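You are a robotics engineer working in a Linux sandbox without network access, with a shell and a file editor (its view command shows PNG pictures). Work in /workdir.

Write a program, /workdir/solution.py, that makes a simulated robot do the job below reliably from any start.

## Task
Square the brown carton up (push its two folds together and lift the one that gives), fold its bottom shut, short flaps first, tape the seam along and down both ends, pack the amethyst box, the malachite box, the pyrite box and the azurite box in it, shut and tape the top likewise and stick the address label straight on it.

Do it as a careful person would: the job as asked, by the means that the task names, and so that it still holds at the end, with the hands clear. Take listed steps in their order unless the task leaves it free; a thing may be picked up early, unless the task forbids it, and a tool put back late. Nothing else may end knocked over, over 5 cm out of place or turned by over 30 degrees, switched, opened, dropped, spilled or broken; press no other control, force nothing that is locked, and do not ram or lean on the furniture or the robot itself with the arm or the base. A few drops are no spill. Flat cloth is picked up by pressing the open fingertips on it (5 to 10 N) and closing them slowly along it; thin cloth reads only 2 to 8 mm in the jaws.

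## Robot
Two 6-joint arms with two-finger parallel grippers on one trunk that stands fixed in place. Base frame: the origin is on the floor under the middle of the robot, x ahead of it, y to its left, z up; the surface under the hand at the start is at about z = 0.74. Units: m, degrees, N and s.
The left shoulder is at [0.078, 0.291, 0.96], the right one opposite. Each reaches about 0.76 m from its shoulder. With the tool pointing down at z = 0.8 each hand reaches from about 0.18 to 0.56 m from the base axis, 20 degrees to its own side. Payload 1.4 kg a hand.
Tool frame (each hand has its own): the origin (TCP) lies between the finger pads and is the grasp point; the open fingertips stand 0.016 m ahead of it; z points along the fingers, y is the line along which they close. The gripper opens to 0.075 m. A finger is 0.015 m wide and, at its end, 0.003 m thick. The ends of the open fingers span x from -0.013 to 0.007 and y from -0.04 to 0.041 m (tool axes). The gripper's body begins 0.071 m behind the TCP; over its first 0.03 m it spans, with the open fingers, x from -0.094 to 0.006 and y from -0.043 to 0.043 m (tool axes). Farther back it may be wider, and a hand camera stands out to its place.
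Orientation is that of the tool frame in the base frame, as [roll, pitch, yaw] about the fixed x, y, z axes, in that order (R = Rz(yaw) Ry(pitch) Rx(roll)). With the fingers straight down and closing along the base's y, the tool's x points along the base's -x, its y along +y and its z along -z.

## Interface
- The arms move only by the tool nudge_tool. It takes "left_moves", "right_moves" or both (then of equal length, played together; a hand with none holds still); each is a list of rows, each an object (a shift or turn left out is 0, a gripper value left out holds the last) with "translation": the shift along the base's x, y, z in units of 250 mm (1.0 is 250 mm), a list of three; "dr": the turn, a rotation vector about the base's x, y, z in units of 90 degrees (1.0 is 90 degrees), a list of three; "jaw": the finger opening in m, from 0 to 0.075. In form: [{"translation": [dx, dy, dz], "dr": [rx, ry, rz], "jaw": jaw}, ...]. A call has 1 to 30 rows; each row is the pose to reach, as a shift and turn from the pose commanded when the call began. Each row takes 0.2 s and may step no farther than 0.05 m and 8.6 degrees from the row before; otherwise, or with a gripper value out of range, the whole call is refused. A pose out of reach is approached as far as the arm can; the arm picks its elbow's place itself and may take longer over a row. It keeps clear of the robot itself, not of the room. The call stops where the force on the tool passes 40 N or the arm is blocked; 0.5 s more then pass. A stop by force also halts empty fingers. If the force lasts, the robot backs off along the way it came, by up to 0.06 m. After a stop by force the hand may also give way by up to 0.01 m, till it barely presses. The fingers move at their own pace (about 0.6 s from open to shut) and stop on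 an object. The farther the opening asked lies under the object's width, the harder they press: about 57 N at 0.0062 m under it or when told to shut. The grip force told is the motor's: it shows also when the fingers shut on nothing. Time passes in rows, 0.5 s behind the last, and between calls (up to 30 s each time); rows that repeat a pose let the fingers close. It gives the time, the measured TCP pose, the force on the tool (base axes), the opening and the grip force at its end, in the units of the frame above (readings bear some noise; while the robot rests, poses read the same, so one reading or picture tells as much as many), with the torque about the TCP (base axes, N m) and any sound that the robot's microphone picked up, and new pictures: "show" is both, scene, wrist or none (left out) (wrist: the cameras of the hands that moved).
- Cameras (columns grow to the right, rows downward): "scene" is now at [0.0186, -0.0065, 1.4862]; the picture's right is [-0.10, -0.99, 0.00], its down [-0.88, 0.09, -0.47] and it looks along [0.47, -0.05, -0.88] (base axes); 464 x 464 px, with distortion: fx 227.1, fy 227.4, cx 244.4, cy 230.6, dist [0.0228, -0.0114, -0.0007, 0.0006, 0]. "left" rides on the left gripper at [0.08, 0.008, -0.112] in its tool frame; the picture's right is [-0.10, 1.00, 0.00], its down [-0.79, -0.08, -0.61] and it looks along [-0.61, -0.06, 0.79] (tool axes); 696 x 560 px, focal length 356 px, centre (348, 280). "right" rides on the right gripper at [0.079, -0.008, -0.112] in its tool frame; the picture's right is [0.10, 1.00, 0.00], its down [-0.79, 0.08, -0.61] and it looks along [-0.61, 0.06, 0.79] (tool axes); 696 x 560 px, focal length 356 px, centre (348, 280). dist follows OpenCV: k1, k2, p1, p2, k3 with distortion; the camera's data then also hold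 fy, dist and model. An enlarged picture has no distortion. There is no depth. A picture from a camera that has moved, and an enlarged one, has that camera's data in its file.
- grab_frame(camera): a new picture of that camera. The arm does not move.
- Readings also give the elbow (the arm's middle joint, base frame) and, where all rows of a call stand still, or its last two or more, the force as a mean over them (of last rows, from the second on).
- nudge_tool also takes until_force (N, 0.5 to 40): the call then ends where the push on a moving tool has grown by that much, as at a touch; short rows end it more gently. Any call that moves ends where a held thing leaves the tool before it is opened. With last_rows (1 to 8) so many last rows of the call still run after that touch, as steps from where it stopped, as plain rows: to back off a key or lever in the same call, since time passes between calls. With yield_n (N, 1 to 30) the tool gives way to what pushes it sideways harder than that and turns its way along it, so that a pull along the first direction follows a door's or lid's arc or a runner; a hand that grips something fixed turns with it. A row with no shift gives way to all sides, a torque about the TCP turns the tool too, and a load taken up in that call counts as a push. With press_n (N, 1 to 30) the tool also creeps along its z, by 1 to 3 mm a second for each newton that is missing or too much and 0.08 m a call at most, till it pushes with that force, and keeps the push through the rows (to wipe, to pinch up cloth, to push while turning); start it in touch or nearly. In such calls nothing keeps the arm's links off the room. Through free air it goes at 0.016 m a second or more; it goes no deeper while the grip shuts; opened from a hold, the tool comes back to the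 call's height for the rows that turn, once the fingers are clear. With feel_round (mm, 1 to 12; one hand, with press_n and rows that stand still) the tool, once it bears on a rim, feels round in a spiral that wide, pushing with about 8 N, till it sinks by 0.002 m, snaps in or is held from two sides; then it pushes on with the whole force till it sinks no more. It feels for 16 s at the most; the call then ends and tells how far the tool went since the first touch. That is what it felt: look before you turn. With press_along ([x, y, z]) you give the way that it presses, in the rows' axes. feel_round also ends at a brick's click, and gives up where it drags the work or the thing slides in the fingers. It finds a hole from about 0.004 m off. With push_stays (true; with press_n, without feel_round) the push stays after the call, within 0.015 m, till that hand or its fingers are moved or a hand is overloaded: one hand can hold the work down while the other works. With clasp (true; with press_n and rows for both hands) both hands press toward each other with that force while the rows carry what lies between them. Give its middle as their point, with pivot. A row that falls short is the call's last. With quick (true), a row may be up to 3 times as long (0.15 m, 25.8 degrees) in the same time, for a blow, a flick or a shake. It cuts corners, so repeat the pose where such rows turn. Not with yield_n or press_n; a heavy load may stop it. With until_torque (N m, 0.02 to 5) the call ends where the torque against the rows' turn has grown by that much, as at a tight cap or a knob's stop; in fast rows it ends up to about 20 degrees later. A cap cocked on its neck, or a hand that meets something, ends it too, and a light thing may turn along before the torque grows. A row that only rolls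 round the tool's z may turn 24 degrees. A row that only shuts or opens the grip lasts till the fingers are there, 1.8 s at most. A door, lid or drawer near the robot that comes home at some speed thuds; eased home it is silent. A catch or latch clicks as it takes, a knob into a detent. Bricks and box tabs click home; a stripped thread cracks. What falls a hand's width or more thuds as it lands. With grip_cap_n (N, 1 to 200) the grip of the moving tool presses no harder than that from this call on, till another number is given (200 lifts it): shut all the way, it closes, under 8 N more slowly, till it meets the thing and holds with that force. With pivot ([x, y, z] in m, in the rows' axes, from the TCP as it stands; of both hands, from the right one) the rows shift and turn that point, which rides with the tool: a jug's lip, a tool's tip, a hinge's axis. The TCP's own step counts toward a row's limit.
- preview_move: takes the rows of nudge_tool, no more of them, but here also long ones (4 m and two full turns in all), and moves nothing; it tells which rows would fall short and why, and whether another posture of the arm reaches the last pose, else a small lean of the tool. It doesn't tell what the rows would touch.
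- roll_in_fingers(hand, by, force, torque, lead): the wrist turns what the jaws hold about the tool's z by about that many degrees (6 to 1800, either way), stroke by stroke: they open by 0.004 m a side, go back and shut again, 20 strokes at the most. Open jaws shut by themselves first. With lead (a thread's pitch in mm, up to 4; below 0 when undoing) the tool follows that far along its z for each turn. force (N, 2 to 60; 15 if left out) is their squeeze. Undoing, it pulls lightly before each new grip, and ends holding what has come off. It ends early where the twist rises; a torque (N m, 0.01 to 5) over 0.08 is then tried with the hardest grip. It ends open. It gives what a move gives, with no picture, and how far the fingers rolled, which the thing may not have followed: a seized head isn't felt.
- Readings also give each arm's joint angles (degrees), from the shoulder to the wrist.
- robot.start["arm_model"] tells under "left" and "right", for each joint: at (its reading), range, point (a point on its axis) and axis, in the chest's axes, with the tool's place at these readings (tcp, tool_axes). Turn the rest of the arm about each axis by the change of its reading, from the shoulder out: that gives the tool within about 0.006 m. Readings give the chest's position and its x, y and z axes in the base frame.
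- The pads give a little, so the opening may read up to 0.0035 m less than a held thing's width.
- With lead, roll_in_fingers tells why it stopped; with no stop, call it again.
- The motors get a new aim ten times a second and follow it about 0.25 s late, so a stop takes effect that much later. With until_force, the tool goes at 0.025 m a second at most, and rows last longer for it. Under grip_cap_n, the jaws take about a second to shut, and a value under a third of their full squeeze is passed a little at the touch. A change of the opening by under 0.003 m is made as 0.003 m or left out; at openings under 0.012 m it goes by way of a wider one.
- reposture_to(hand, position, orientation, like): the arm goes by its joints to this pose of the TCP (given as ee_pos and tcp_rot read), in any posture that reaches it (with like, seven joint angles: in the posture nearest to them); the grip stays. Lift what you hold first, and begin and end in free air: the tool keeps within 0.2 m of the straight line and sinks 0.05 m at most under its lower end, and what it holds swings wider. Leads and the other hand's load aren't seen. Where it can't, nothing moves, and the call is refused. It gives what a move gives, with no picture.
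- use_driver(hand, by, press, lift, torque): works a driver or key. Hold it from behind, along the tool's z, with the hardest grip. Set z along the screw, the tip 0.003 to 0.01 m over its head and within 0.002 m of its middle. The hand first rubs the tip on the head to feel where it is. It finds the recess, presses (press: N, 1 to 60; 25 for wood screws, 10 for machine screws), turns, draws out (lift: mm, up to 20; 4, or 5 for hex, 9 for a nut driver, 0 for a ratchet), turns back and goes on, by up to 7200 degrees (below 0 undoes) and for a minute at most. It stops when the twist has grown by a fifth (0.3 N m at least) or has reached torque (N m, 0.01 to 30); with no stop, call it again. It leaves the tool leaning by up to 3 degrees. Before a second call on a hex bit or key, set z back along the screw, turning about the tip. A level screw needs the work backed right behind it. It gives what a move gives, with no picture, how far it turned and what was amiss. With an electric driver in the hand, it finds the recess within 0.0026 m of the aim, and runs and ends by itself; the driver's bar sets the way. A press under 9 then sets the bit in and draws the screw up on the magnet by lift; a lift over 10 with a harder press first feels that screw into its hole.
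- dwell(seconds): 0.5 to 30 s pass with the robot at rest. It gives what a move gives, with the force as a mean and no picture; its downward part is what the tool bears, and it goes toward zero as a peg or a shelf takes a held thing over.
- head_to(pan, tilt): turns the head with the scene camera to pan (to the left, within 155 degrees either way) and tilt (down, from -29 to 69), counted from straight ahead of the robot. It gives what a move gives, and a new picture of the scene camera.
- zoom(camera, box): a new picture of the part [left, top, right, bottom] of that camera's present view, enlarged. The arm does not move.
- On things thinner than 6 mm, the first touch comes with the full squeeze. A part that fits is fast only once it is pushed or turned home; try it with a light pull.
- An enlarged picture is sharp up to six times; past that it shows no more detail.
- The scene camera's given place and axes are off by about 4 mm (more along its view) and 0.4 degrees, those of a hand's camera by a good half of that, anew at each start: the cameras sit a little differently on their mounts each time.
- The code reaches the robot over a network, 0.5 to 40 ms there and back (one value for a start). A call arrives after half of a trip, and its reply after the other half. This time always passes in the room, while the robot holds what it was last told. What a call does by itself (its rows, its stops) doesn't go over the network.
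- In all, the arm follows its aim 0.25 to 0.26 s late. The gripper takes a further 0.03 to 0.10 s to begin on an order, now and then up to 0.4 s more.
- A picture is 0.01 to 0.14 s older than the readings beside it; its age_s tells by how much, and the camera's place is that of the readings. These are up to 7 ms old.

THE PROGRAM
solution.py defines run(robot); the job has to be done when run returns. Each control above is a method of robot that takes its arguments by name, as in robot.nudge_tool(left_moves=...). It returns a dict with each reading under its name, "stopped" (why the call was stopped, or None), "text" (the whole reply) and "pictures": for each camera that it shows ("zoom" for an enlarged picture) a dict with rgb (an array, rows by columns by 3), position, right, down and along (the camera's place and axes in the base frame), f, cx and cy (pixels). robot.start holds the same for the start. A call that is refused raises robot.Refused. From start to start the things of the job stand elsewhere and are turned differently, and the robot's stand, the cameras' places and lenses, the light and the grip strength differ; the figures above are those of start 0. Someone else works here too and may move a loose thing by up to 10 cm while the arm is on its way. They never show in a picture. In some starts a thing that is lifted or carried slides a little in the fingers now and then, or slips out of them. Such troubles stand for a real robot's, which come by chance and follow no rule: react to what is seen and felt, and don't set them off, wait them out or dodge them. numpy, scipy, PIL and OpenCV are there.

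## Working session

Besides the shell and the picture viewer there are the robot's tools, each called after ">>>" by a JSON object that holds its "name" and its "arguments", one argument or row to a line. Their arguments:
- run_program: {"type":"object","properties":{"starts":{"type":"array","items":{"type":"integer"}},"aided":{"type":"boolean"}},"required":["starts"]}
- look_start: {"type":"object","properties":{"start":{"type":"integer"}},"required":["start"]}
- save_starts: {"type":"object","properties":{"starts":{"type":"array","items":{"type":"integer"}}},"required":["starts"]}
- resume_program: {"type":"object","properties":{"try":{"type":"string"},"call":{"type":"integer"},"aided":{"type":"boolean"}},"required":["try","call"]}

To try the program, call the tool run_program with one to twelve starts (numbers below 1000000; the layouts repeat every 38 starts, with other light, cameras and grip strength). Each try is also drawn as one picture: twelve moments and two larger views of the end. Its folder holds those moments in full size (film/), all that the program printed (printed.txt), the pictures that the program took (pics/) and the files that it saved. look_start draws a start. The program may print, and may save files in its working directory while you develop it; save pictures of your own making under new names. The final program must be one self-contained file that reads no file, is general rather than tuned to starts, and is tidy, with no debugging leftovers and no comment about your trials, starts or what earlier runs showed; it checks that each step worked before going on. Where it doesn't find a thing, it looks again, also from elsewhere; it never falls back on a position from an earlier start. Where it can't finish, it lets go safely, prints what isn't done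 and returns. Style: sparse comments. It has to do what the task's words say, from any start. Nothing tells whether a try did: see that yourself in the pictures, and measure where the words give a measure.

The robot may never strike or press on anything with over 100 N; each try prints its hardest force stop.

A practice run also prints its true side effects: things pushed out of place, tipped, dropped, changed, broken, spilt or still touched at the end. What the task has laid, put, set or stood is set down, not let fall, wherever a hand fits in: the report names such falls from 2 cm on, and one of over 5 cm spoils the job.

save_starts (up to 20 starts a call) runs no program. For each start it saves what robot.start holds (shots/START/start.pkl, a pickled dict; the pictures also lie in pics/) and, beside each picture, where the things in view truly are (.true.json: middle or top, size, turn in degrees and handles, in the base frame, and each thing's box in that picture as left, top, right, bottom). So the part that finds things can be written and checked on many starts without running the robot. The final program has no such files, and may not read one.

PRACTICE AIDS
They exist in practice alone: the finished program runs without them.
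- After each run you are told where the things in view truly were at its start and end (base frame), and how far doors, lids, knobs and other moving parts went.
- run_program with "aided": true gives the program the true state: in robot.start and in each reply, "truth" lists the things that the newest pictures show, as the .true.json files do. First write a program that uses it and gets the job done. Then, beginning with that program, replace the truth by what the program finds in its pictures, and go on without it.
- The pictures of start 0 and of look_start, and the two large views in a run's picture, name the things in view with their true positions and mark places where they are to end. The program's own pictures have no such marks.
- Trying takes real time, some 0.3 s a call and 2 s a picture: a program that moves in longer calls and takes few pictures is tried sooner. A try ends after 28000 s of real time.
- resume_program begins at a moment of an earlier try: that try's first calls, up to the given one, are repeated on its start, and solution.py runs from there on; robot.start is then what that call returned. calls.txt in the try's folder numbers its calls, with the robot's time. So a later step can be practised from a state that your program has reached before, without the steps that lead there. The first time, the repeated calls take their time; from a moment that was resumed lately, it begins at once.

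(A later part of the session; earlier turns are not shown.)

```bash
cd /workdir && cat src/a_kin.py src/a_shape.py src/b_bot.py src/c_things.py
```

```text
"""Erects a carton, tapes its bottom, packs four boxes, tapes its top and labels it."""
import itertools
import re
from dataclasses import dataclass, replace

import cv2
import numpy as np
from scipy.spatial.transform import Rotation

TABLE = 0.74
UP = np.array([0.0, 0.0, 1.0])
EX = np.array([1.0, 0.0, 0.0])
EY = np.array([0.0, 1.0, 0.0])


# ---------------------------------------------------------------- geometry

def vec(*a):
    return np.array(a, float)


def unit(v):
    v = np.asarray(v, float)
    return v / np.linalg.norm(v)


def cos(deg):
    return np.cos(np.radians(deg))


def sin(deg):
    return np.sin(np.radians(deg))


def rot(axis, deg):
    x, y, z = axis
    K = np.array([[0, -z, y], [z, 0, -x], [-y, x, 0]])
    return np.eye(3) + sin(deg) * K + (1 - cos(deg)) * K @ K


def rotvec(R):
    return Rotation.from_matrix(R).as_rotvec()


def from_rotvec(v):
    return Rotation.from_rotvec(v).as_matrix()


def angle_of(R):
    return np.degrees(np.linalg.norm(rotvec(R)))


def wrap(deg, period=360.0):
    return (deg + period / 2) % period - period / 2


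def heading(deg):
    return vec(cos(deg), sin(deg), 0)


def level(p, z=0.0):
    return vec(p[0], p[1], z)


def apart(p, q):
    return np.hypot(p[0] - q[0], p[1] - q[1])


def yaw_of(v):
    return np.degrees(np.arctan2(v[1], v[0]))


def frame(z, y):
    """Tool axes with the fingers along z, closing as nearly as can be along y."""
    z = unit(z)
    y = unit(y - z * (z @ y))
    return np.column_stack([np.cross(y, z), y, z])


def down(yaw=0.0, lean=0.0, side=0.0):
    """Fingers down, turned by yaw; lean swings the tips ahead, side swings them to the left."""
    return rot(UP, yaw) @ rot(EX, side) @ rot(EY, -lean) @ np.diag([-1.0, 1.0, -1.0])


# -------------------------------------------------------------- kinematics

UPPER, FORE, FORE_BEND, WRIST, TOOL_Z, TOOL_X = 0.264, 0.2522, 13.76, 0.0741, 0.1662, 0.044
LIMITS = np.array([[-148, 173], [-88, 118], [2, 175], [-88, 88], [2, 178], [-118, 118]], float)
SIDE = {'left': 1.0, 'right': -1.0}


def links(hand, q):
    """Shoulder, elbow, wrist, wrist centre, TCP and tool axes at six joint angles."""
    s = SIDE[hand]
    A = rot(UP, -s * q[0])
    shoulder = vec(0.06, 0.3 * s, 0.96) + A @ vec(0.02, 0, 0)
    elbow = shoulder + A @ rot(EY, q[1]) @ UP * UPPER
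    wrist = elbow + A @ rot(EY, q[1] + q[2] - FORE_BEND) @ UP * FORE
    B = A @ rot(EY, q[1] + q[2] + q[3])
    centre = wrist + B @ UP * WRIST
    R = B @ rot(EX, -s * (q[4] - 90)) @ rot(UP, -s * q[5])
    return shoulder, elbow, wrist, centre, centre + R @ vec(TOOL_X, 0, TOOL_Z), R


def joints(hand, p, R):
    """Joint angles for a tool pose and how many degrees they keep from their ends (below 0: out of reach)."""
    s = SIDE[hand]
    w = p - R @ vec(TOOL_X, 0, TOOL_Z) - vec(0.06, 0.3 * s, 0.96)
    az = np.arctan2(w[1], w[0])
    c, n = np.cos(az), np.sin(az)
    M = np.array([[c, n, 0], [-n, c, 0], [0, 0, 1]]) @ R
    pitch = np.arctan2(M[0, 2], M[2, 2])
    if pitch < -np.pi / 2:
        pitch += 2 * np.pi
    swing = np.arcsin(np.clip(M[1, 2], -1, 1))
    roll = np.arctan2(M[1, 0], M[1, 1])
    r = np.hypot(w[0], w[1]) - 0.02 - WRIST * np.sin(pitch)
    h = w[2] - WRIST * np.cos(pitch)
    d = np.hypot(r, h)
    bend = np.arccos(np.clip((d * d - UPPER ** 2 - FORE ** 2) / (2 * UPPER * FORE), -1, 1))
    q1 = np.degrees(np.arctan2(r, h) - np.arctan2(FORE * np.sin(bend), UPPER + FORE * np.cos(bend)))
    q2 = np.degrees(bend) + FORE_BEND
    q = vec(-s * np.degrees(az), q1, q2, np.degrees(pitch) - q1 - q2, 90 + s * np.degrees(swing), -s * np.degrees(roll))
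    return q, min((q - LIMITS[:, 0]).min(), (LIMITS[:, 1] - q).min(), (UPPER + FORE - 0.004 - d) * 1000)


def room(hand, pose):
    """How far a pose keeps from the joints' ends (degrees) and the hand's camera from the trunk (mm)."""
    camera = pose[0] + pose[1] @ vec(0.08, 0, -0.112)
    trunk = min(max(camera[0] - 0.193, camera[2] - 0.868 - 0.022 * abs(pose[1][2, 1])),
                max(apart(camera, (0.06, 0.3 * SIDE[hand])) - 0.095, camera[2] - 1.06))
    return min(joints(hand, pose[0], pose[1])[1], trunk * 1000)


def jacobian(hand, q):
    """Shift and turn of the tool for each radian of each joint."""
    p, R = links(hand, q)[4:]
    cols = []
    for k in range(6):
        p1, R1 = links(hand, q + 0.01 * np.eye(6)[k])[4:]
        cols.append(np.r_[p1 - p, rotvec(R1 @ R.T)] / np.radians(0.01))
    return np.array(cols).T


STIFFNESS = vec(80, 80, 80, 10, 10, 10)


def loaded(hand, p, R, force, torque=None):
    """The aim at which the soft joints hold the pose while the tool gives this force (at the fingertips if no torque)."""
    q = joints(hand, p, R)[0]
    if torque is None:
        torque = np.cross(R @ vec(0, 0, 0.012), force)
    return links(hand, q + np.degrees(jacobian(hand, q).T @ np.r_[force, torque] / STIFFNESS))[4:]


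# --------------------------------------------------------------- clearance

def hand_balls(opening):
    """Balls (x, y, z, radius) in tool axes that fill the gripper and its camera."""
    balls = [(0.08, 0, -0.112, 0.022), (0.045, 0, -0.122, 0.01), (0.01, 0, -0.135, 0.01),
             (-0.044, 0, -0.105, 0.032), (-0.044, 0, -0.14, 0.032), (-0.044, 0, -0.17, 0.034),
             (-0.08, 0, -0.092, 0.016)]
    for s in (-1, 1):
        y = opening / 2
        balls += [(-0.003, s * (y + 0.002), 0.01, 0.006), (-0.006, s * (y + 0.004), -0.006, 0.009),
                  (-0.006, s * (y + 0.009), -0.028, 0.011), (-0.024, s * (y + 0.009), -0.032, 0.011),
                  (-0.008, s * (y + 0.022), -0.053, 0.014), (-0.034, s * (y + 0.02), -0.056, 0.015),
                  (-0.06, s * (y + 0.02), -0.064, 0.014),
                  (-0.008, s * 0.034, -0.08, 0.013), (-0.044, s * 0.034, -0.08, 0.013), (-0.08, s * 0.034, -0.08, 0.013)]
    return np.array(balls)


def arm_balls(hand, p, R, opening, load=()):
    """Middles and radii of balls that fill the hand with its load, the wrist and the forearm."""
    _, elbow, wrist, centre = links(hand, joints(hand, p, R)[0])[:4]
    across = unit(np.cross(UP, centre - vec(0.06, 0.3 * SIDE[hand], 0)))
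    front = np.cross(unit(centre - wrist), across)
    balls = np.vstack([hand_balls(opening), *load])
    more = [centre + front * 0.055, wrist + front * 0.04] + [wrist + (elbow - wrist) * t for t in np.linspace(0, 1, 7)]
    return np.vstack([p + balls[:, :3] @ R.T, more]), np.r_[balls[:, 3], [0.043] * len(more)]


def block(centre, size, yaw):
    return np.asarray(centre, float), np.asarray(size, float) / 2, rot(UP, yaw)


def gap(middles, radii, blocks):
    """Least distance of the balls from the blocks; below 0 where they overlap."""
    least = np.inf
    for centre, half, R in blocks:
        d = np.abs((middles - centre) @ R) - half
        d = np.linalg.norm(np.maximum(d, 0), axis=1) + np.minimum(d.max(axis=1), 0)
        least = min(least, (d - radii).min())
    return least


# ------------------------------------------------------------------ motion

HANDS = ('left', 'right')
TIP = vec(-0.003, 0, 0.014)
PARK = vec(-60, -15, 125, 62, 90, -30)
TABLE_TOP = block((0.6, 0, TABLE - 0.05), (1.0, 2.0, 0.1), 0)


class Trouble(Exception):
    pass


def blend(a, b, t):
    return a[0] + (b[0] - a[0]) * t, from_rotvec(rotvec(b[1] @ a[1].T) * t) @ a[1]


def raised(pose, height):
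    return (pose[0] + UP * height, *pose[1:])


def joint_path(hand, a, b, count):
    qa, qb = joints(hand, a[0], a[1])[0], joints(hand, b[0], b[1])[0]
    return [links(hand, qa + (qb - qa) * (i + 1) / count)[4:] for i in range(count)]


class Bot:
    """Absolute moves on top of nudge_tool.

    A pose is (position, axes, opening or None) as the arm reads it; a goal is a pose for each hand that moves.
    Places are given as the head's camera sees them; offset leads from those to each arm's readings.
    """

    def __init__(self, robot):
        self.robot = robot
        self.now = dict(robot.start)
        self.aim = {h: self.read(h) for h in HANDS}
        self.offset = {h: np.zeros(3) for h in HANDS}
        self.load = {h: () for h in HANDS}

    def note(self, reply):
        self.now.update(reply)
        return reply

    def read(self, hand):
        R = Rotation.from_euler('xyz', self.now[hand + '_tcp_rot'], degrees=True).as_matrix()
        return vec(*self.now[hand + '_ee_pos']), R

    def width(self, hand):
        return self.now[hand + '_width']

    def point(self, hand, at=TIP):
        p, R = self.read(hand)
        return p + R @ at - self.offset[hand]

    def pose(self, hand, P, R, jaw=None, at=TIP, force=None, torque=None):
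        """The aim that puts the tool's point `at` on P, pushing with this force."""
        p = P + self.offset[hand] - R @ at
        return (p, R, jaw) if force is None else (*loaded(hand, p, R, force, torque), jaw)

    def shifted(self, hand, by, jaw=None):
        return self.aim[hand][0] + by, self.aim[hand][1], jaw

    def balls(self, hand, pose):
        opening = pose[2] if len(pose) > 2 and pose[2] is not None else self.width(hand)
        return arm_balls(hand, pose[0] - self.offset[hand], pose[1], opening, self.load[hand])

    def play(self, paths, **options):
        """Runs equally long lists of poses, one row for each."""
        moves = {}
        for h, path in paths.items():
            p0, R0 = self.aim[h]
            moves[h + '_moves'] = [
                {'translation': ((p - p0) / 0.25).tolist(), 'dr': (rotvec(R @ R0.T) / (np.pi / 2)).tolist(),
                 **({} if jaw is None else {'jaw': float(jaw)})} for p, R, jaw in path[:30]]
        try:
            reply = self.note(self.robot.nudge_tool(**moves, **options))
        except self.robot.Refused as refusal:
            raise Trouble(f'a move was refused: {refusal}')
        why, done = reply['stopped'] or next((k for k in reply if 'out of reach' in k), None), 30
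        for h, path in paths.items():
            self.aim[h] = self.read(h) if why else path[:30][-1][:2]
        if why:
            # Card that springs from the fingers ends a call as a dropped load does.
            if 'left the tool' not in why or any(self.load[h] and h + ' hand' in why for h in paths):
                raise Trouble(f'a move ended early: {why}')
            done = int(re.search(r'row (\d+)', why)[1])
            self.go({h: path[:done][-1] for h, path in paths.items()}, **options)
        if done < len(next(iter(paths.values()))):
            self.play({h: path[done:] for h, path in paths.items()}, **options)

    def go(self, *goals, step=0.025, turn=6.0, hold=0, **options):
        """Straight lines through the goals."""
        paths = {h: [] for goal in goals for h in goal}
        last = {h: (*self.aim[h], None) for h in paths}
        for goal in goals:
            goal = {**last, **goal}
            n = max(max(np.linalg.norm(g[0] - last[h][0]) / step, angle_of(g[1] @ last[h][1].T) / turn) for h, g in goal.items())
            n = max(1, int(np.ceil(n - 1e-6)))
            for h, g in goal.items():
                paths[h] += [(*blend(last[h], g, (i + 1) / n), g[2]) for i in range(n)]
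            last = goal
        self.play({h: path + path[-1:] * hold for h, path in paths.items()}, **options)

    def grip(self, hand, opening, rows=4, **options):
        self.play({hand: [(*self.aim[hand], opening)] * rows}, **options)
        return self.width(hand)

    def wait(self, seconds):
        self.note(self.robot.dwell(seconds=seconds))

    def settle(self, *hands):
        """In free air: takes up what the hands rest off their aims."""
        goal = {h: (*self.aim[h], None) for h in hands if np.linalg.norm(self.read(h)[0] - self.aim[h][0]) > 0.0025
                or angle_of(self.read(h)[1] @ self.aim[h][1].T) > 1.5}
        for h in goal:
            self.aim[h] = self.read(h)
        if goal:
            self.go(goal)

    def route(self, hand, goal, blocks):
        """Waypoints to a pose that keep the arm clear of the blocks."""
        start = (*self.aim[hand], None)
        wide = max(self.width(hand), goal[2] or 0)

        def clear(pose):
            return gap(*self.balls(hand, (pose[0], pose[1], wide)), blocks)

        def lifted(pose, height):
            shoulder = vec(0.06, 0.3 * SIDE[hand], pose[0][2])
            for inward in (0, 0.03, 0.06, 0.1):
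                higher = (pose[0] + UP * height + unit(shoulder - pose[0]) * inward, pose[1], None)
                if room(hand, higher) > 3:
                    return [higher]
            return []

        need, best = min(0.025, clear(start), clear(goal)) - 0.003, None
        for a, b in ((0, 0), (0.05, 0), (0, 0.05), (0.05, 0.05), (0.1, 0.05), (0.05, 0.1), (0.1, 0.1), (0.16, 0.16), (0.22, 0.22)):
            way = (lifted(start, a) if a else []) + (lifted(goal, b) if b else []) + [goal]
            least = min(clear(p) for u, v in zip([start] + way, way) for p in joint_path(hand, u, v, 10))
            if least >= need:
                return way
            if best is None or least > best[0]:
                best = least, way
        return best[1]

    def travel(self, goal, blocks, pace=0.04):
        """Goes to a goal by the joints, which never leaves the arms' reach."""
        paths = {}
        for h, pose in goal.items():
            last, paths[h] = self.aim[h], []
            for way in self.route(h, pose, blocks + [TABLE_TOP]):
                for count in range(1, 100):
                    leg = joint_path(h, last, way, count)
                    if all(np.linalg.norm(u[0] - v[0]) < pace and angle_of(u[1] @ v[1].T) < pace * 205
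                           for u, v in zip([last] + leg, leg)):
                        break
                paths[h] += [(*p, way[2]) for p in leg]
                last = way
        count = max(map(len, paths.values()))
        self.play({h: path + path[-1:] * (count - len(path)) for h, path in paths.items()})


# ------------------------------------------------------------------ things

LENGTH, WIDTH, WALL, FLAP, CARD = 0.213, 0.143, 0.096, 0.07, 0.004
BOX = vec(0.062, 0.046, 0.034)
LABEL, LABEL_Z = vec(0.114, 0.076, 0.001), 0.815
GUN_Z = 0.769
ROLL, ROLLER, HANDLE = vec(0.037, 0.0075, 0), vec(0.142, -0.051, 0), vec(-0.093, -0.017, 0)
ROLLER_RADIUS = 0.0115
NEAR, RIGHT, FAR, LEFT = range(4)
UNFOLDED, TUCKED, AJAR, SHUT = (0, 0, 0, 0), (0, 98, 0, 98), (45, 98, 45, 98), (90, 90, 90, 90)


@dataclass(frozen=True, eq=False)
class Thing:
    """Something that lies on the table; parts() are cuboids about its middle, x along its yaw."""
    centre: np.ndarray
    yaw: float

    @property
    def ahead(self):
        return heading(self.yaw)

    @property
    def right(self):
        return heading(self.yaw - 90)

    def place(self, local):
        return self.centre + np.asarray(local) @ rot(UP, self.yaw).T

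    def blocks(self):
        return [(self.place(c), half, rot(UP, self.yaw) @ R) for c, half, R in self.bulk()]

    def bulk(self):
        return self.parts()

    def marks(self):
        return []

    def differs(self, other, shift, turn):
        return apart(self.centre, other.centre) > shift or abs(wrap(self.yaw - other.yaw)) > turn


def rectangle(x, y, z):
    corners = [vec(x, y, z), vec(-x, y, z), vec(-x, -y, z), vec(x, -y, z)]
    return list(zip(corners, corners[1:] + corners[:1]))


def circle(centre, radius):
    points = [centre + heading(a) * radius for a in range(0, 361, 15)]
    return list(zip(points, points[1:]))


class Box(Thing):
    def parts(self):
        return [block(UP * (TABLE + BOX[2] / 2), BOX, 0)]

    def marks(self):
        return rectangle(0.026, 0.0145, TABLE + BOX[2])


class Label(Thing):
    """The label on its feeder; it overhangs at its back end."""

    def parts(self):
        return [block(UP * LABEL_Z, LABEL, 0)]

    def bulk(self):
        return self.parts() + [block((0.026, 0, TABLE + 0.0375), (0.118, 0.12, 0.075), 0)]


class Gun(Thing):
    def parts(self):
        return [block(HANDLE + UP * GUN_Z, (0.12, 0.022, 0.026), 0)]

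    def marks(self):
        return circle(ROLL + UP * 0.794, 0.055) + circle(ROLL + UP * 0.795, 0.036)

    def bulk(self):
        roll = [block(ROLL + UP * GUN_Z, (0.112, 0.047, 0.058), a) for a in (0, 45, 90, 135)]
        return self.parts() + roll + [block((0.125, -0.025, GUN_Z), (0.08, 0.08, 0.058), 0)]


@dataclass(frozen=True, eq=False)
class Carton(Thing):
    """Flat or lying, its open ends point along its yaw; standing, its long walls face that way.

    turned: its bottom is the far or lower end. skew: how far it is out of square. flaps: the angles of the upper ones.
    """
    stance: str = 'flat'
    turned: bool = False
    skew: float = 0.0
    flaps: tuple = UNFOLDED

    @property
    def hinge(self):
        return {'bottom up': 0.907, 'upright': 0.839}[self.stance]

    @property
    def middle(self):
        return level(self.centre, TABLE + (CARD + WIDTH * cos(self.skew)) / 2 if self.stance == 'lying' else self.hinge - 0.0485)

    def at(self, right=0.0, ahead=0.0, up=0.0):
        """A point counted from the middle between the hinges of the upper long flaps."""
        return self.place((ahead, -right, self.hinge + up))

    def parts(self):
        if self.stance == 'flat':
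            return [block(UP * (TABLE + 0.0055), (WALL + 2 * FLAP, 0.353, 0.011), 0)]
        axis, across = (EX, -UP) if self.stance == 'lying' else (UP, EX)
        across = (across * cos(self.skew) + EY * sin(self.skew)) * WIDTH / 2
        corners = [UP * self.middle[2] + across * a + EY * b * LENGTH / 2 for a, b in ((-1, 1), (-1, -1), (1, -1), (1, 1))]
        return tube(corners, axis, self.flaps, SHUT if self.stance == 'upright' else UNFOLDED)

    def marks(self):
        if self.stance != 'flat':
            return []
        y, z = -0.035 if self.turned else 0.035, TABLE + 0.011
        return [(vec(x * 0.05, y + d, z), vec(x * 0.114, y + d, z)) for x in (1, -1) for d in (0.003, -0.003)]

    def bulk(self):
        corners = np.array([c + R @ (half * s) for c, half, R in self.parts() for s in CORNERS])
        low, high = corners.min(axis=0), corners.max(axis=0)
        return [block((low + high) / 2, high - low, 0)]


CORNERS = np.array(list(itertools.product((1.0, -1.0), repeat=3)))


def tube(corners, axis, upper, lower):
    """The four walls between these corners, each followed by its two flaps at the given angles."""
    parts = []
    for k in range(4):
        p, q = corners[k], corners[(k + 1) % 4]
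        along, middle, half = unit(q - p), (p + q) / 2, np.linalg.norm(q - p) / 2
        inward = np.cross(axis, along)
        inward = inward * np.sign(inward @ (np.mean(corners, axis=0) - middle))
        reach = 0.0485 if k % 2 == 0 else 0.0445
        parts.append((middle, vec(half, CARD / 2, WALL / 2), np.column_stack([along, inward, axis])))
        for out, angle in ((axis, upper[k]), (-axis, lower[k])):
            way = out * cos(angle) + inward * sin(angle)
            parts.append((middle + out * reach + way * FLAP / 2, vec(half - 0.003, CARD / 2, FLAP / 2),
                          np.column_stack([along, np.cross(way, along), way])))
    return parts
```

```bash
cd /workdir && cat src/d_eye.py src/e_job.py
```

```text
# ------------------------------------------------------------------ vision

SAG = 0.012


class Picture:
    """An undistorted picture; shade holds balls (middles, radii) that may hide things in it."""

    def __init__(self, data, shade=None):
        self.eye = vec(*data['position'])
        self.axes = np.array([data['right'], data['down'], data['along']], float)
        self.f, self.cx, self.cy = data['f'], data['cx'], data['cy']
        self.rgb = data['rgb'].astype(np.float32)
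        self.shade = shade
        self.slopes = {}
        log = np.log(cv2.GaussianBlur(self.rgb, (0, 0), 0.8) + 4)
        red, yellow, light = log[..., 0] - log[..., 1], log[..., 1] - log[..., 2], log[..., 1]
        wood = (red > 0.04) & (red < 0.4) & (yellow > 0.17) & (yellow < 0.62) & (light > 3.8)
        wood = wood if wood.mean() > 0.02 else light > 0
        # Wood and card set the white balance: grey things come out at 0, 0.
        self.red = red - np.median(red[wood]) + 0.19
        self.yellow = yellow - np.median(yellow[wood]) + 0.35
        self.light = light - np.median(light[wood])

    def pixel(self, P):
        d = (np.asarray(P) - self.eye) @ self.axes.T
        z = np.maximum(d[..., 2], 1e-3)
        return np.stack([self.cx + self.f * d[..., 0] / z, self.cy + self.f * d[..., 1] / z], axis=-1)

    def point(self, pixels, z):
        pixels = np.asarray(pixels, float)
        u, v = (pixels[..., 0] - self.cx) / self.f, (pixels[..., 1] - self.cy) / self.f
        ray = np.stack([u, v, np.ones_like(u)], axis=-1) @ self.axes
        return self.eye + ray * ((z - self.eye[2]) / np.minimum(ray[..., 2], -1e-3))[..., None]

    def scale(self, P):
        return self.f / max((np.asarray(P) - self.eye) @ self.axes[2], 0.05)

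    def sample(self, image, P):
        uv = self.pixel(P).astype(np.float32)
        flat = uv.reshape(-1, uv.shape[-2], 2)
        out = np.concatenate([cv2.remap(image, flat[i:i + 30000], None, cv2.INTER_LINEAR) for i in range(0, len(flat), 30000)])
        return out.reshape(uv.shape[:-1] + image.shape[2:])

    def shows(self, P, parts=()):
        """Which points are inside the picture and hidden neither by the arms nor by these cuboids."""
        uv = self.pixel(P)
        seen = (uv > 3).all(axis=1) & (uv < np.array(self.rgb.shape[1::-1]) - 4).all(axis=1)
        sight = self.eye - P
        if self.shade is not None:
            middles, radii = self.shade
            d = middles[None] - P[:, None]
            t = np.clip(np.einsum('nmk,nk->nm', d, sight) / (sight ** 2).sum(axis=1)[:, None], 0, 1)
            seen &= (np.linalg.norm(d - t[..., None] * sight[:, None], axis=2) > radii).all(axis=1)
        for centre, half, R in parts:
            start, way, half = (P - centre) @ R, sight @ R + 1e-12, np.maximum(half - 0.0004, 1e-5)
            t0, t1 = (-half - start) / way, (half - start) / way
            seen &= np.maximum(np.minimum(t0, t1).max(axis=1), 0) >= np.maximum(t0, t1).min(axis=1)
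        return seen

    def edges(self, blur):
        """The colour structure tensor, scaled so that a step of any width reads as its height."""
        blur = round(max(blur, 0.7) * 2) / 2
        if blur not in self.slopes:
            tones = np.dstack([self.light, 0.8 * self.yellow, 2.5 * (self.red - 0.45 * self.yellow)]).astype(np.float32)
            tones = cv2.GaussianBlur(tones, (0, 0), blur) * np.float32(2.5 * np.hypot(blur, 1.1))
            gy, gx = np.gradient(tones, axis=(0, 1))
            self.slopes[blur] = np.dstack([(gx * gx).sum(axis=2), (gx * gy).sum(axis=2), (gy * gy).sum(axis=2)])
        return self.slopes[blur]

    def mask(self, colour):
        r, y, light = self.red, self.yellow, self.light
        return {'amethyst': lambda: (y < -0.16) & (r > 0.06),
                'azurite': lambda: (y < -0.2) & (r < -0.08) & (r < -0.25 * y - 0.16),
                'malachite': lambda: (r < -0.18) & (y > 0.06),
                'pyrite': lambda: (y > 0.52) & (r < 0.3 * y),
                'red': lambda: (r > 0.5) & (y < 0.4 * r),
                'white': lambda: (np.hypot(r, y) < 0.15) & (light > -0.15)}[colour]()


def blobs(mask, least):
    contours = cv2.findContours(mask.astype(np.uint8), cv2.RETR_EXTERNAL, cv2.CHAIN_APPROX_NONE)[0]
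    return [c[:, 0] for c in contours if len(c) >= least]


def footprint(pic, outline, z):
    """Middle, yaw, length and width of the least rectangle round an outline that lies at this height."""
    (x, y), (a, b), yaw = cv2.minAreaRect(pic.point(outline, z)[:, :2].astype(np.float32) * 1000)
    return vec(x, y, 0) / 1000, wrap(yaw + 90 * (b > a), 180), max(a, b) / 1000, min(a, b) / 1000


def cuboid_edges(centre, half, R):
    corners = centre + (CORNERS * half) @ R.T
    return [(corners[i], corners[j]) for i, j in itertools.combinations(range(8), 2)
            if np.abs(CORNERS[i] - CORNERS[j]).sum() == 2 and np.linalg.norm(corners[i] - corners[j]) > 0.006]


def dots(lines, pitch):
    """Points along the lines, and the direction at each."""
    points, ways = [], []
    for p, q in lines:
        n = max(1, round(np.linalg.norm(q - p) / pitch))
        points.append(p + np.outer((np.arange(n) + 0.5) / n, q - p))
        ways.append(np.tile(unit(q - p), (n, 1)))
    return np.vstack(points), np.vstack(ways)


def outline(pic, thing, pitch, chosen=slice(None)):
    """Dots on those edges of a thing that the picture can show, in the thing's own axes."""
    parts = thing.parts()
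    points, ways = dots([e for part in parts[chosen] for e in cuboid_edges(*part)] + thing.marks(), pitch)
    seen = pic.shows(thing.place(points), [(thing.place(c), half, rot(UP, thing.yaw) @ R) for c, half, R in parts])
    return points[seen], ways[seen]


def evidence(pic, P, ways, blur, shifts):
    """For each shift, how well (0 to 1) the picture has edges along the ways at the points."""
    along = pic.pixel(P + ways * 0.002) - pic.pixel(P)
    tx, ty = (along / np.linalg.norm(along, axis=1, keepdims=True)).T
    J = pic.sample(pic.edges(blur * pic.scale(P.mean(axis=0))), P[None] + shifts[:, None])
    across = J[..., 0] * ty * ty - 2 * J[..., 1] * tx * ty + J[..., 2] * tx * tx
    step = np.sqrt(np.maximum(across - 2 * (J[..., 0] + J[..., 2] - across), 0))
    return (step / (step + 0.1)).mean(axis=1)


def fit(pic, thing, reach=0.012, swing=6.0, rise=0.0):
    """Shifts and turns a thing till its edges match the picture; gives it with its score."""
    size = max(np.linalg.norm(half[:2]) for _, half, _ in thing.bulk())
    score = 0.0
    for step in (size / 30, size / 80, size / 250):
        points, ways = outline(pic, thing, size / 12)
        if len(points) < 12:
            return thing, 0.0
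        turn = np.degrees(step / size) * 1.3
        line, lift, yaws = (np.arange(-np.ceil(a / b), np.ceil(a / b) + 0.5) * b
                            for a, b in ((reach, step), (rise, step * 2), (swing, turn)))
        shifts = np.stack(np.meshgrid(line, line, lift), axis=-1).reshape(-1, 3)
        scores = np.array([evidence(pic, thing.centre + points @ rot(UP, thing.yaw + a).T,
                                    ways @ rot(UP, thing.yaw + a).T, step * 0.7, shifts) for a in yaws])
        i, j = np.unravel_index(scores.argmax(), scores.shape)
        thing, score = replace(thing, centre=thing.centre + shifts[j], yaw=thing.yaw + yaws[i]), scores[i, j]
        reach, swing, rise = step * 1.2, turn * 1.2, rise and step * 2
    return thing, score


def best_fit(tries, least):
    thing, score = max(tries, key=lambda t: t[1], default=(None, 0))
    return thing if score >= least else None


def on_table(P):
    return 0.12 < P[0] < 0.8 and -0.8 < P[1] < 0.62


def find_table_edge(pic, behind):
    """How far ahead the table begins: the first change of tone all across, coming from `behind`."""
    xs, ys = np.arange(behind, 0.15, -0.003), np.linspace(-0.24, 0.3, 45)
    tones, steps = np.dstack([pic.light, pic.yellow, 2 * pic.red]).astype(np.float32), []
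    for slope in (-0.02, 0, 0.02):
        tone = pic.sample(tones, np.stack(np.broadcast_arrays(xs[:, None] + ys * slope, ys, TABLE), axis=-1))
        change = [np.median(part, axis=1) for part in np.split(tone[4:] - tone[:-4], 3, axis=1)]
        steps.append(np.linalg.norm(change, axis=2).min(axis=0))
    return next((x - 0.01 for x, step in zip(xs, np.max(steps, axis=0)) if step > 0.12), xs[-1])


def find_flat(pics):
    """The flat carton, by the two dark slots between its upper flaps."""
    tries = []
    for pic in pics:
        size = int(0.011 * pic.scale((0.4, -0.15, TABLE))) | 1
        dark = cv2.morphologyEx(pic.light, cv2.MORPH_BLACKHAT, np.ones((size, size), np.uint8))
        for slot in blobs((dark > 0.3) & (pic.yellow > 0.15), 30):
            middle, yaw, length, width = footprint(pic, slot, TABLE + 0.011)
            if 0.04 < length < 0.085 and width < 0.012 and on_table(middle):
                for end, turned in itertools.product((1, -1), (False, True)):
                    centre = middle - rot(UP, yaw) @ vec(0.082 * end, -0.035 if turned else 0.035, 0)
                    tries.append(fit(pic, Carton(centre, yaw, 'flat', turned), 0.012, 4))
    return best_fit(tries, 0.4)


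def shows_box(pic, name, box, blocks=()):
    """Whether the lid has its colour there, as far as it can be seen."""
    lid = box.place(dots(rectangle(0.028, 0.019, TABLE + BOX[2]), 0.008)[0])
    seen = lid[pic.shows(lid, blocks)]
    return len(seen) <= 8 or pic.sample(cv2.dilate(pic.mask(name).astype(np.float32), np.ones((7, 7))), seen).mean() > 0.6


def find_box(pics, name):
    tries = []
    for pic in pics:
        lid = cv2.morphologyEx(pic.mask(name).astype(np.uint8), cv2.MORPH_CLOSE, np.ones((5, 5), np.uint8))
        for blob in blobs(lid, 60):
            middle, yaw, length, width = footprint(pic, blob, TABLE + BOX[2] - 0.004)
            if 0.045 < length < 0.095 and 0.03 < width < 0.075 and on_table(middle):
                tries += [fit(pic, Box(middle, yaw + a), 0.009, 14) for a in ((0, 90) if length < width * 1.15 else (0,))]
    return best_fit(tries, 0.45)


def find_label(pics, z=LABEL_Z):
    tries = []
    for pic in pics:
        size = int(0.018 * pic.scale((0.55, 0.15, LABEL_Z))) | 1
        kernel = cv2.getStructuringElement(cv2.MORPH_ELLIPSE, (size, size))
        paper = np.zeros(pic.light.shape, np.uint8)
        cv2.fillPoly(paper, blobs(pic.mask('white'), 60), 1)
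        for blob in blobs(cv2.morphologyEx(paper, cv2.MORPH_OPEN, kernel), 60):
            middle, yaw, length, width = footprint(pic, blob, z)
            if abs(length - LABEL[0]) < 0.02 and abs(width - LABEL[1]) < 0.03 and on_table(middle):
                tries.append(fit(pic, Label(level(middle, z - LABEL_Z), yaw), 0.012, 6))
    return best_fit(tries, 0.5)


def find_gun(pics):
    """The tape gun, by its red hub and its red handle."""
    tries = []
    for pic in pics:
        reds = blobs(cv2.morphologyEx(pic.mask('red').astype(np.uint8), cv2.MORPH_OPEN, np.ones((7, 7), np.uint8)), 60)
        hubs = [f[0] for f in (footprint(pic, r, 0.795) for r in reds) if 0.055 < f[3] and f[2] < 0.09]
        handles = [f[0] for f in (footprint(pic, r, GUN_Z) for r in reds) if 0.1 < f[2] < 0.17 and f[3] < 0.06]
        for hub, handle in itertools.product(hubs, handles):
            if abs(apart(hub, handle) - apart(ROLL, HANDLE)) < 0.025:
                yaw = yaw_of(hub - handle) - yaw_of(ROLL - HANDLE)
                tries.append(fit(pic, Gun(hub - rot(UP, yaw) @ ROLL, yaw), 0.006, 5))
    return best_fit(tries, 0.3)


def find_tip(pic, P, R):
    """The tip of the dark, closed fingers that are thought to end at P."""
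    size = int(0.003 * pic.scale(P)) | 1
    grey = (pic.light < -0.1) & (np.abs(pic.yellow) < 0.19) & (np.abs(pic.red) < 0.12)
    dark = cv2.morphologyEx(grey.astype(np.uint8), cv2.MORPH_OPEN, np.ones((size, size), np.uint8))
    way = unit(pic.pixel(P + R[:, 2] * 0.01) - pic.pixel(P))
    fingers = max(blobs(dark, 60), default=None,
                  key=lambda blob: cv2.pointPolygonTest(blob, tuple(pic.pixel(P - R[:, 2] * 0.06).astype(np.float32)), True))
    if fingers is None:
        return None
    fingers = fingers[np.linalg.norm(fingers - pic.pixel(P), axis=1) < 0.04 * pic.scale(P)]
    end = fingers[fingers @ way > np.max(fingers @ way, initial=-1e9) - 0.003 * pic.scale(P)]
    seen = pic.point(end.mean(axis=0), P[2] - SAG) if len(end) else None
    return seen if seen is not None and apart(seen, P) < 0.03 else None


def find_roller(pic, P):
    """The black end of the gun's roller, which is thought to be at P."""
    size = int(0.004 * pic.scale(P)) | 1
    black = (pic.light < -0.8) & (np.abs(pic.yellow) < 0.22) & (np.abs(pic.red) < 0.2)
    black = cv2.morphologyEx(black.astype(np.uint8), cv2.MORPH_OPEN, np.ones((size, size), np.uint8))
    spots = [pic.point(cv2.minEnclosingCircle(blob)[0], P[2]) for blob in blobs(black, 12)
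             if cv2.minEnclosingCircle(blob)[1] < 0.018 * pic.scale(P)]
    seen = min(spots, key=lambda spot: apart(spot, P), default=None)
    return seen if seen is not None and apart(seen, P) < 0.04 else None


def flap_angle(pic, carton, k):
    """The angle of an upper flap, roughly."""
    def score(angle):
        trial = replace(carton, flaps=carton.flaps[:k] + (angle,) + carton.flaps[k + 1:])
        points, ways = outline(pic, trial, 0.008, slice(3 * k + 1, 3 * k + 2))
        if len(points) < 5:
            return 0
        match = evidence(pic, trial.place(points), ways @ rot(UP, trial.yaw).T, 0.001, np.zeros((1, 3)))[0]
        return (match - 0.2) * np.sqrt(len(points))
    return max(np.arange(-12, 93 if k in (NEAR, FAR) else 118, 2.0), key=score)


def lies_inside(pic, carton, name):
    """Whether the box's colour shows over the floor of the open carton."""
    grid = np.stack(np.meshgrid(np.arange(-0.068, 0.069, 0.003), np.arange(-0.1, 0.101, 0.003), TABLE + 0.042), axis=-1)
    floor = replace(carton, centre=level(carton.centre)).place(grid.reshape(-1, 3))
    return pic.sample(pic.mask(name).astype(np.float32), floor[pic.shows(floor)]).sum() > 12


def held_label_yaw(pic, P, yaw):
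    """The yaw of the label that is held at P and should point this way, by its free edge."""
    paper = cv2.morphologyEx(pic.mask('white').astype(np.uint8), cv2.MORPH_OPEN, np.ones((3, 3), np.uint8))
    for blob in sorted(blobs(paper, 100), key=cv2.contourArea, reverse=True):
        x, y, _ = ((pic.point(blob, P[2] - 0.045) - P) @ rot(UP, yaw)).T
        a, b = np.argmax(x + y), np.argmax(x - y)
        if abs(y[a] - y[b] - LABEL[1]) < 0.015 and abs(x[a] + x[b] - 0.17) < 0.07 and abs(y[a] + y[b]) < 0.09:
            return yaw + np.degrees(np.arctan2(x[b] - x[a], y[a] - y[b]))
    return None


def fit_rim(pic, carton):
    """Shifts and turns the open carton till the corrugated edges of its flaps match a close picture."""
    fine = np.abs(pic.light - cv2.GaussianBlur(pic.light, (0, 0), 3))
    rough = cv2.GaussianBlur(fine / (fine + 0.15), (0, 0), 2.5)
    points = dots(rectangle(WIDTH / 2, LENGTH / 2, carton.hinge + FLAP - 0.002), 0.008)[0]
    points = points[pic.shows(carton.place(points))]
    if len(points) < 25:
        return carton, 0.0
    for step, count in ((0.003, 7), (0.001, 3)):
        line, yaws = np.arange(-count, count + 1) * step, carton.yaw + np.arange(-4, 5) * step * 600
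        shifts = np.stack(np.meshgrid(line, line, np.arange(-3, 4) * step * 1.5), axis=-1).reshape(-1, 3)
        scores = np.array([pic.sample(rough, carton.centre + points @ rot(UP, a).T + shifts[:, None]).mean(axis=1) for a in yaws])
        i, j = np.unravel_index(scores.argmax(), scores.shape)
        carton = replace(carton, centre=carton.centre + shifts[j], yaw=yaws[i])
    return carton, scores[i, j]


def seam_is_taped(pic, carton, places):
    """Whether the seam is more orange than the card beside it at all these places."""
    def tone(right, lines):
        return np.median(pic.sample(pic.red + pic.yellow, np.array([carton.at(right, ahead, 0.002) for ahead in lines])))
    print('   seam', *[round(float(tone(right, np.linspace(-0.012, 0.012, 8)) - tone(right, (-0.05, -0.04, 0.04, 0.05))), 2) for right in places])
    return all(tone(right, np.linspace(-0.012, 0.012, 8)) > tone(right, (-0.05, -0.04, 0.04, 0.05)) + 0.12 for right in places)


def taped_depth(pic, carton):
    """How far the tape runs down the right end wall, counted from where the picture shows its upper edge."""
    depths, lines = np.arange(-0.03, 0.1, 0.002), np.arange(-0.06, 0.061, 0.004)
    wall = np.array([[carton.at(LENGTH / 2 + 0.002, ahead, -depth) for ahead in lines] for depth in depths])
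    tone, light = pic.sample(pic.red + pic.yellow, wall), pic.sample(pic.light, wall)
    middle = max(range(9, 22), key=lambda i: tone[15:45, i - 5:i + 6].sum())
    beside = [middle - 9, middle - 8, middle + 8, middle + 9]
    edge = 2 + np.abs(light[3:29, beside] - light[1:27, beside]).sum(axis=1).argmax()
    taped = np.median(tone[:, middle - 3:middle + 4], axis=1) > np.median(tone[edge + 4:edge + 25, beside]) + 0.15
    print('   wall', round(lines[middle], 3), round(depths[edge], 3), ''.join('#' if t else '.' for t in taped[edge:]))
    return 0.002 * (4 + np.argmin(np.r_[taped[edge + 4:], False]))


def fit_carton(pic, guess, wide):
    carton, score = fit(pic, guess, 0.11 if wide else 0.025, 45 if wide else 12)
    if guess.stance != 'upright' and guess.flaps[NEAR] < 30:
        for skews, reach, swing in ((np.arange(-24, 25, 8), 0.008, 8), (np.arange(-3, 4, 3), 0.003, 2)):
            carton, score = max((fit(pic, replace(carton, skew=carton.skew + a), reach, swing) for a in skews), key=lambda t: t[1])
    return replace(carton, yaw=wrap(carton.yaw, 180)), score


# --------------------------------------------------------------------- job

BOXES = ('amethyst', 'malachite', 'pyrite', 'azurite')
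HEAD = (-10, 58)


class Job:
    """What is known of the things, and the ways to look at them."""

    def __init__(self, robot):
        self.robot, self.bot = robot, Bot(robot)
        self.camera = self.carton = self.label = self.gun = self.gun_home = self.gun_grip = self.spot = None
        self.boxes, self.packed, self.held_box = {}, [], None
        self.former, self.label_state = None, 'on its feeder'
        self.table_from = 0.0
        self.attempt = 0

    def blocks(self, *but):
        things = [self.carton, self.label, self.gun, *self.boxes.values()]
        return [k for thing in things if thing is not None and thing not in but for k in thing.blocks()]

    def travel(self, goal, *but, pace=0.04):
        self.bot.travel(goal, self.blocks(*but), pace)

    def park(self, *hands):
        self.travel({h: (*links(h, PARK)[4:], None) for h in hands or HANDS})

    def turn_head(self, pan, tilt):
        self.camera = Picture(self.bot.note(self.robot.head_to(pan=pan, tilt=tilt))['pictures']['scene'])

    def shade(self):
        middles, radii = [], []
        for h in HANDS:
            pose = self.bot.read(h)
            shoulder, elbow = links(h, joints(h, *pose)[0])[:2]
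            hand = self.bot.balls(h, pose)
            middles += [hand[0], np.linspace(shoulder, elbow, 7), np.linspace(elbow, hand[0][-7], 4)]
            radii += [hand[1] + 0.005, np.full(7, 0.062), np.linspace(0.075, 0.045, 4)]
        return np.vstack(middles), np.concatenate(radii)

    def look(self, P, span):
        """An enlarged picture by the head's camera of so many metres round a point."""
        half = int(np.clip(self.camera.scale(P) * span / 2, 39, 230))
        u, v = (int(np.clip(c, half, 464 - half)) for c in self.camera.pixel(P))
        reply = self.bot.note(self.robot.zoom(camera='scene', box=[u - half, v - half, u + half, v + half]))
        return Picture(reply['pictures']['zoom'], self.shade())

    def look_from(self, hand):
        data = dict(self.bot.note(self.robot.grab_frame(camera=hand))['pictures'][hand])
        data['position'] = vec(*data['position']) - self.bot.offset[hand]
        fingers = np.vstack([hand_balls(self.bot.width(hand))[7:], *self.bot.load[hand]])
        p, R = self.bot.read(hand)
        return Picture(data, (p - self.bot.offset[hand] + fingers[:, :3] @ R.T, fingers[:, 3]))

    def search(self, finders):
        """Runs each finder on views of the table till it has its thing; then from other poses of the head."""
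        found = {}
        for head in (HEAD, (15, 52), (-35, 52)):
            if head != HEAD:
                self.turn_head(*head)
            views = ((0.46, 0.22), (0.45, -0.15), (0.47, -0.5)) if head == HEAD else ((0.3, 0.35), (0.6, 0.2), (0.6, -0.3), (0.3, -0.3))
            pics = [self.look((x, y, TABLE), 0.6) for x, y in views]
            for name, finder in finders.items():
                found[name] = found.get(name) or finder(pics)
            if all(found.values()):
                break
        if head != HEAD:
            self.turn_head(*HEAD)
        missing = [name for name, thing in found.items() if thing is None]
        if missing:
            raise Trouble('not found: ' + ', '.join(missing))
        return found

    def find(self, name, finder, last, span):
        """Looks for a thing where it was, then with the arms out of the way, then all over the table."""
        thing = finder([self.look(level(last.centre, 0.77), span)])
        if thing is None:
            self.park()
            thing = finder([self.look(level(last.centre, 0.77), span + 0.2)]) or self.search({name: finder})[name]
        return thing

    def see_carton(self, *others, **state):
        """Finds the carton as it should be, or else as one of the other guesses; gives the picture."""
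        guesses = [replace(self.carton, **state), *others]
        pic = self.look(level(self.carton.centre, 0.85), 0.42)
        carton, score = max((fit_carton(pic, guess, False) for guess in guesses), key=lambda t: t[1])
        if score < 0.43:
            wide = self.look(level(self.carton.centre, 0.85), 0.56)
            other, better = max((fit_carton(wide, guess, True) for guess in guesses), key=lambda t: t[1])
            if better > score + 0.03 * (not carton.differs(other, 0.01, 5)):
                pic, carton, score = wide, other, better
        if score < 0.33:
            raise Trouble('the carton is not as expected')
        self.carton, self.former = carton, None
        return pic

    def expect(self, carton):
        self.former, self.carton = self.carton, carton

    def recognise(self):
        """Finds the carton after a step that may have gone only part of the way."""
        guesses = [self.former] * (self.former is not None)
        if self.carton.flaps[NEAR] > 0:
            guesses += [replace(self.carton, flaps=flaps) for flaps in (AJAR, (60, 98, 60, 98), SHUT)]
        self.see_carton(*guesses)

    def boxes_stay(self):
        """Whether the boxes on the table still lie where they did, as far as they can be seen."""
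        if not self.boxes:
            return True
        pic = self.look(level(np.mean([box.centre for box in self.boxes.values()], axis=0), 0.77), 0.6)
        return all(shows_box(pic, name, box, self.carton.blocks() + self.label.blocks()) for name, box in self.boxes.items())

    def look_round(self):
        """With the arms out of the way, finds all that lies on the table."""
        self.park()
        if self.carton is not None and self.carton.stance == 'upright' and self.carton.flaps == UNFOLDED:
            pic = self.see_carton()
            self.packed += [name for name in BOXES if name not in self.packed and lies_inside(pic, self.carton, name)]
        finders = {name: lambda pics, name=name: find_box(pics, name) for name in BOXES if name not in self.packed}
        found = self.search({**finders, 'tape gun': find_gun, **({'label': find_label} if self.label_state == 'on its feeder' else {})})
        self.boxes = {name: found[name] for name in finders}
        self.gun, self.label = found['tape gun'], found.get('label', self.label)
        if self.carton is None:
            self.carton = self.search({'carton': find_flat})['carton']
        if self.carton.stance == 'flat':
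            self.carton = self.find('carton', find_flat, self.carton, 0.6)

    def hover(self, goal, height):
        """Brings the hands over a goal that depends on the carton, and looks till both agree."""
        for _ in range(3):
            before = self.carton
            self.travel({h: raised(pose, height) for h, pose in goal().items()})
            self.bot.settle(*goal())
            self.see_carton()
            if not before.differs(self.carton, 0.02, 10):
                return
        raise Trouble('the carton does not stay put')


def survey(job):
    job.bot.travel({h: (*links(h, PARK)[4:], None) for h in HANDS}, [block((0.55, 0, TABLE), (0.7, 1.4, 0.2), 0)])
    job.turn_head(*HEAD)
    job.look_round()
    job.gun_home = job.gun
    nearest = min(thing.centre[0] for thing in (job.carton, *job.boxes.values()))
    job.table_from = find_table_edge(job.look((0.28, 0.03, TABLE), 0.65), min(nearest - 0.01, 0.38))
    job.spot = work_spot(job)


def calibrate(job):
    """Shows the fingertips to the head's camera, which tells how its view lies to each arm's readings."""
    bot, offsets = job.bot, {h: [] for h in HANDS}
    for x, y in ((0.0, 0.05), (0.03, 0.09), (-0.02, 0.07), (0.04, 0.04)):
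        job.travel({h: bot.pose(h, job.spot + vec(x, y * s - 0.03, 0.815), down(0, 0, -35 * s), 0) for h, s in SIDE.items()})
        bot.settle(*HANDS)
        pic = job.look((bot.point('left') + bot.point('right')) / 2, 0.3)
        for h in HANDS:
            seen = find_tip(pic, bot.point(h), bot.read(h)[1])
            if seen is not None:
                offsets[h].append(level(bot.point(h) - seen))
        if all(len(found) >= 2 for found in offsets.values()):
            break
    if not all(offsets.values()):
        raise Trouble('the fingertips are not to be seen')
    bot.offset = {h: bot.offset[h] + np.median(found, axis=0) for h, found in offsets.items()}


def distance(P, thing):
    return gap(level(P, TABLE + 0.006)[None], 0, [(c, half + UP, R) for c, half, R in thing.blocks()])


def work_spot(job):
    """Where the carton can stand and turn, within reach of both arms and with few boxes in the way."""
    def cost(P):
        return (sum(distance(P, box) < 0.15 for box in job.boxes.values()) + 5 * abs(P[0] - 0.37) + 2 * abs(P[1] + 0.07)
                + 100 * max(0, apart(P, (0.06, 0.3)) - 0.52) + 300 * max(0, job.table_from + 0.085 - P[0])
                + 300 * max(0, 0.16 - distance(P, job.label)) + 100 * max(0, 0.15 - distance(P, job.gun)))
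    return min((vec(x, y, 0) for x in np.arange(0.34, 0.475, 0.01) for y in np.arange(-0.17, 0.005, 0.01)), key=cost)
```

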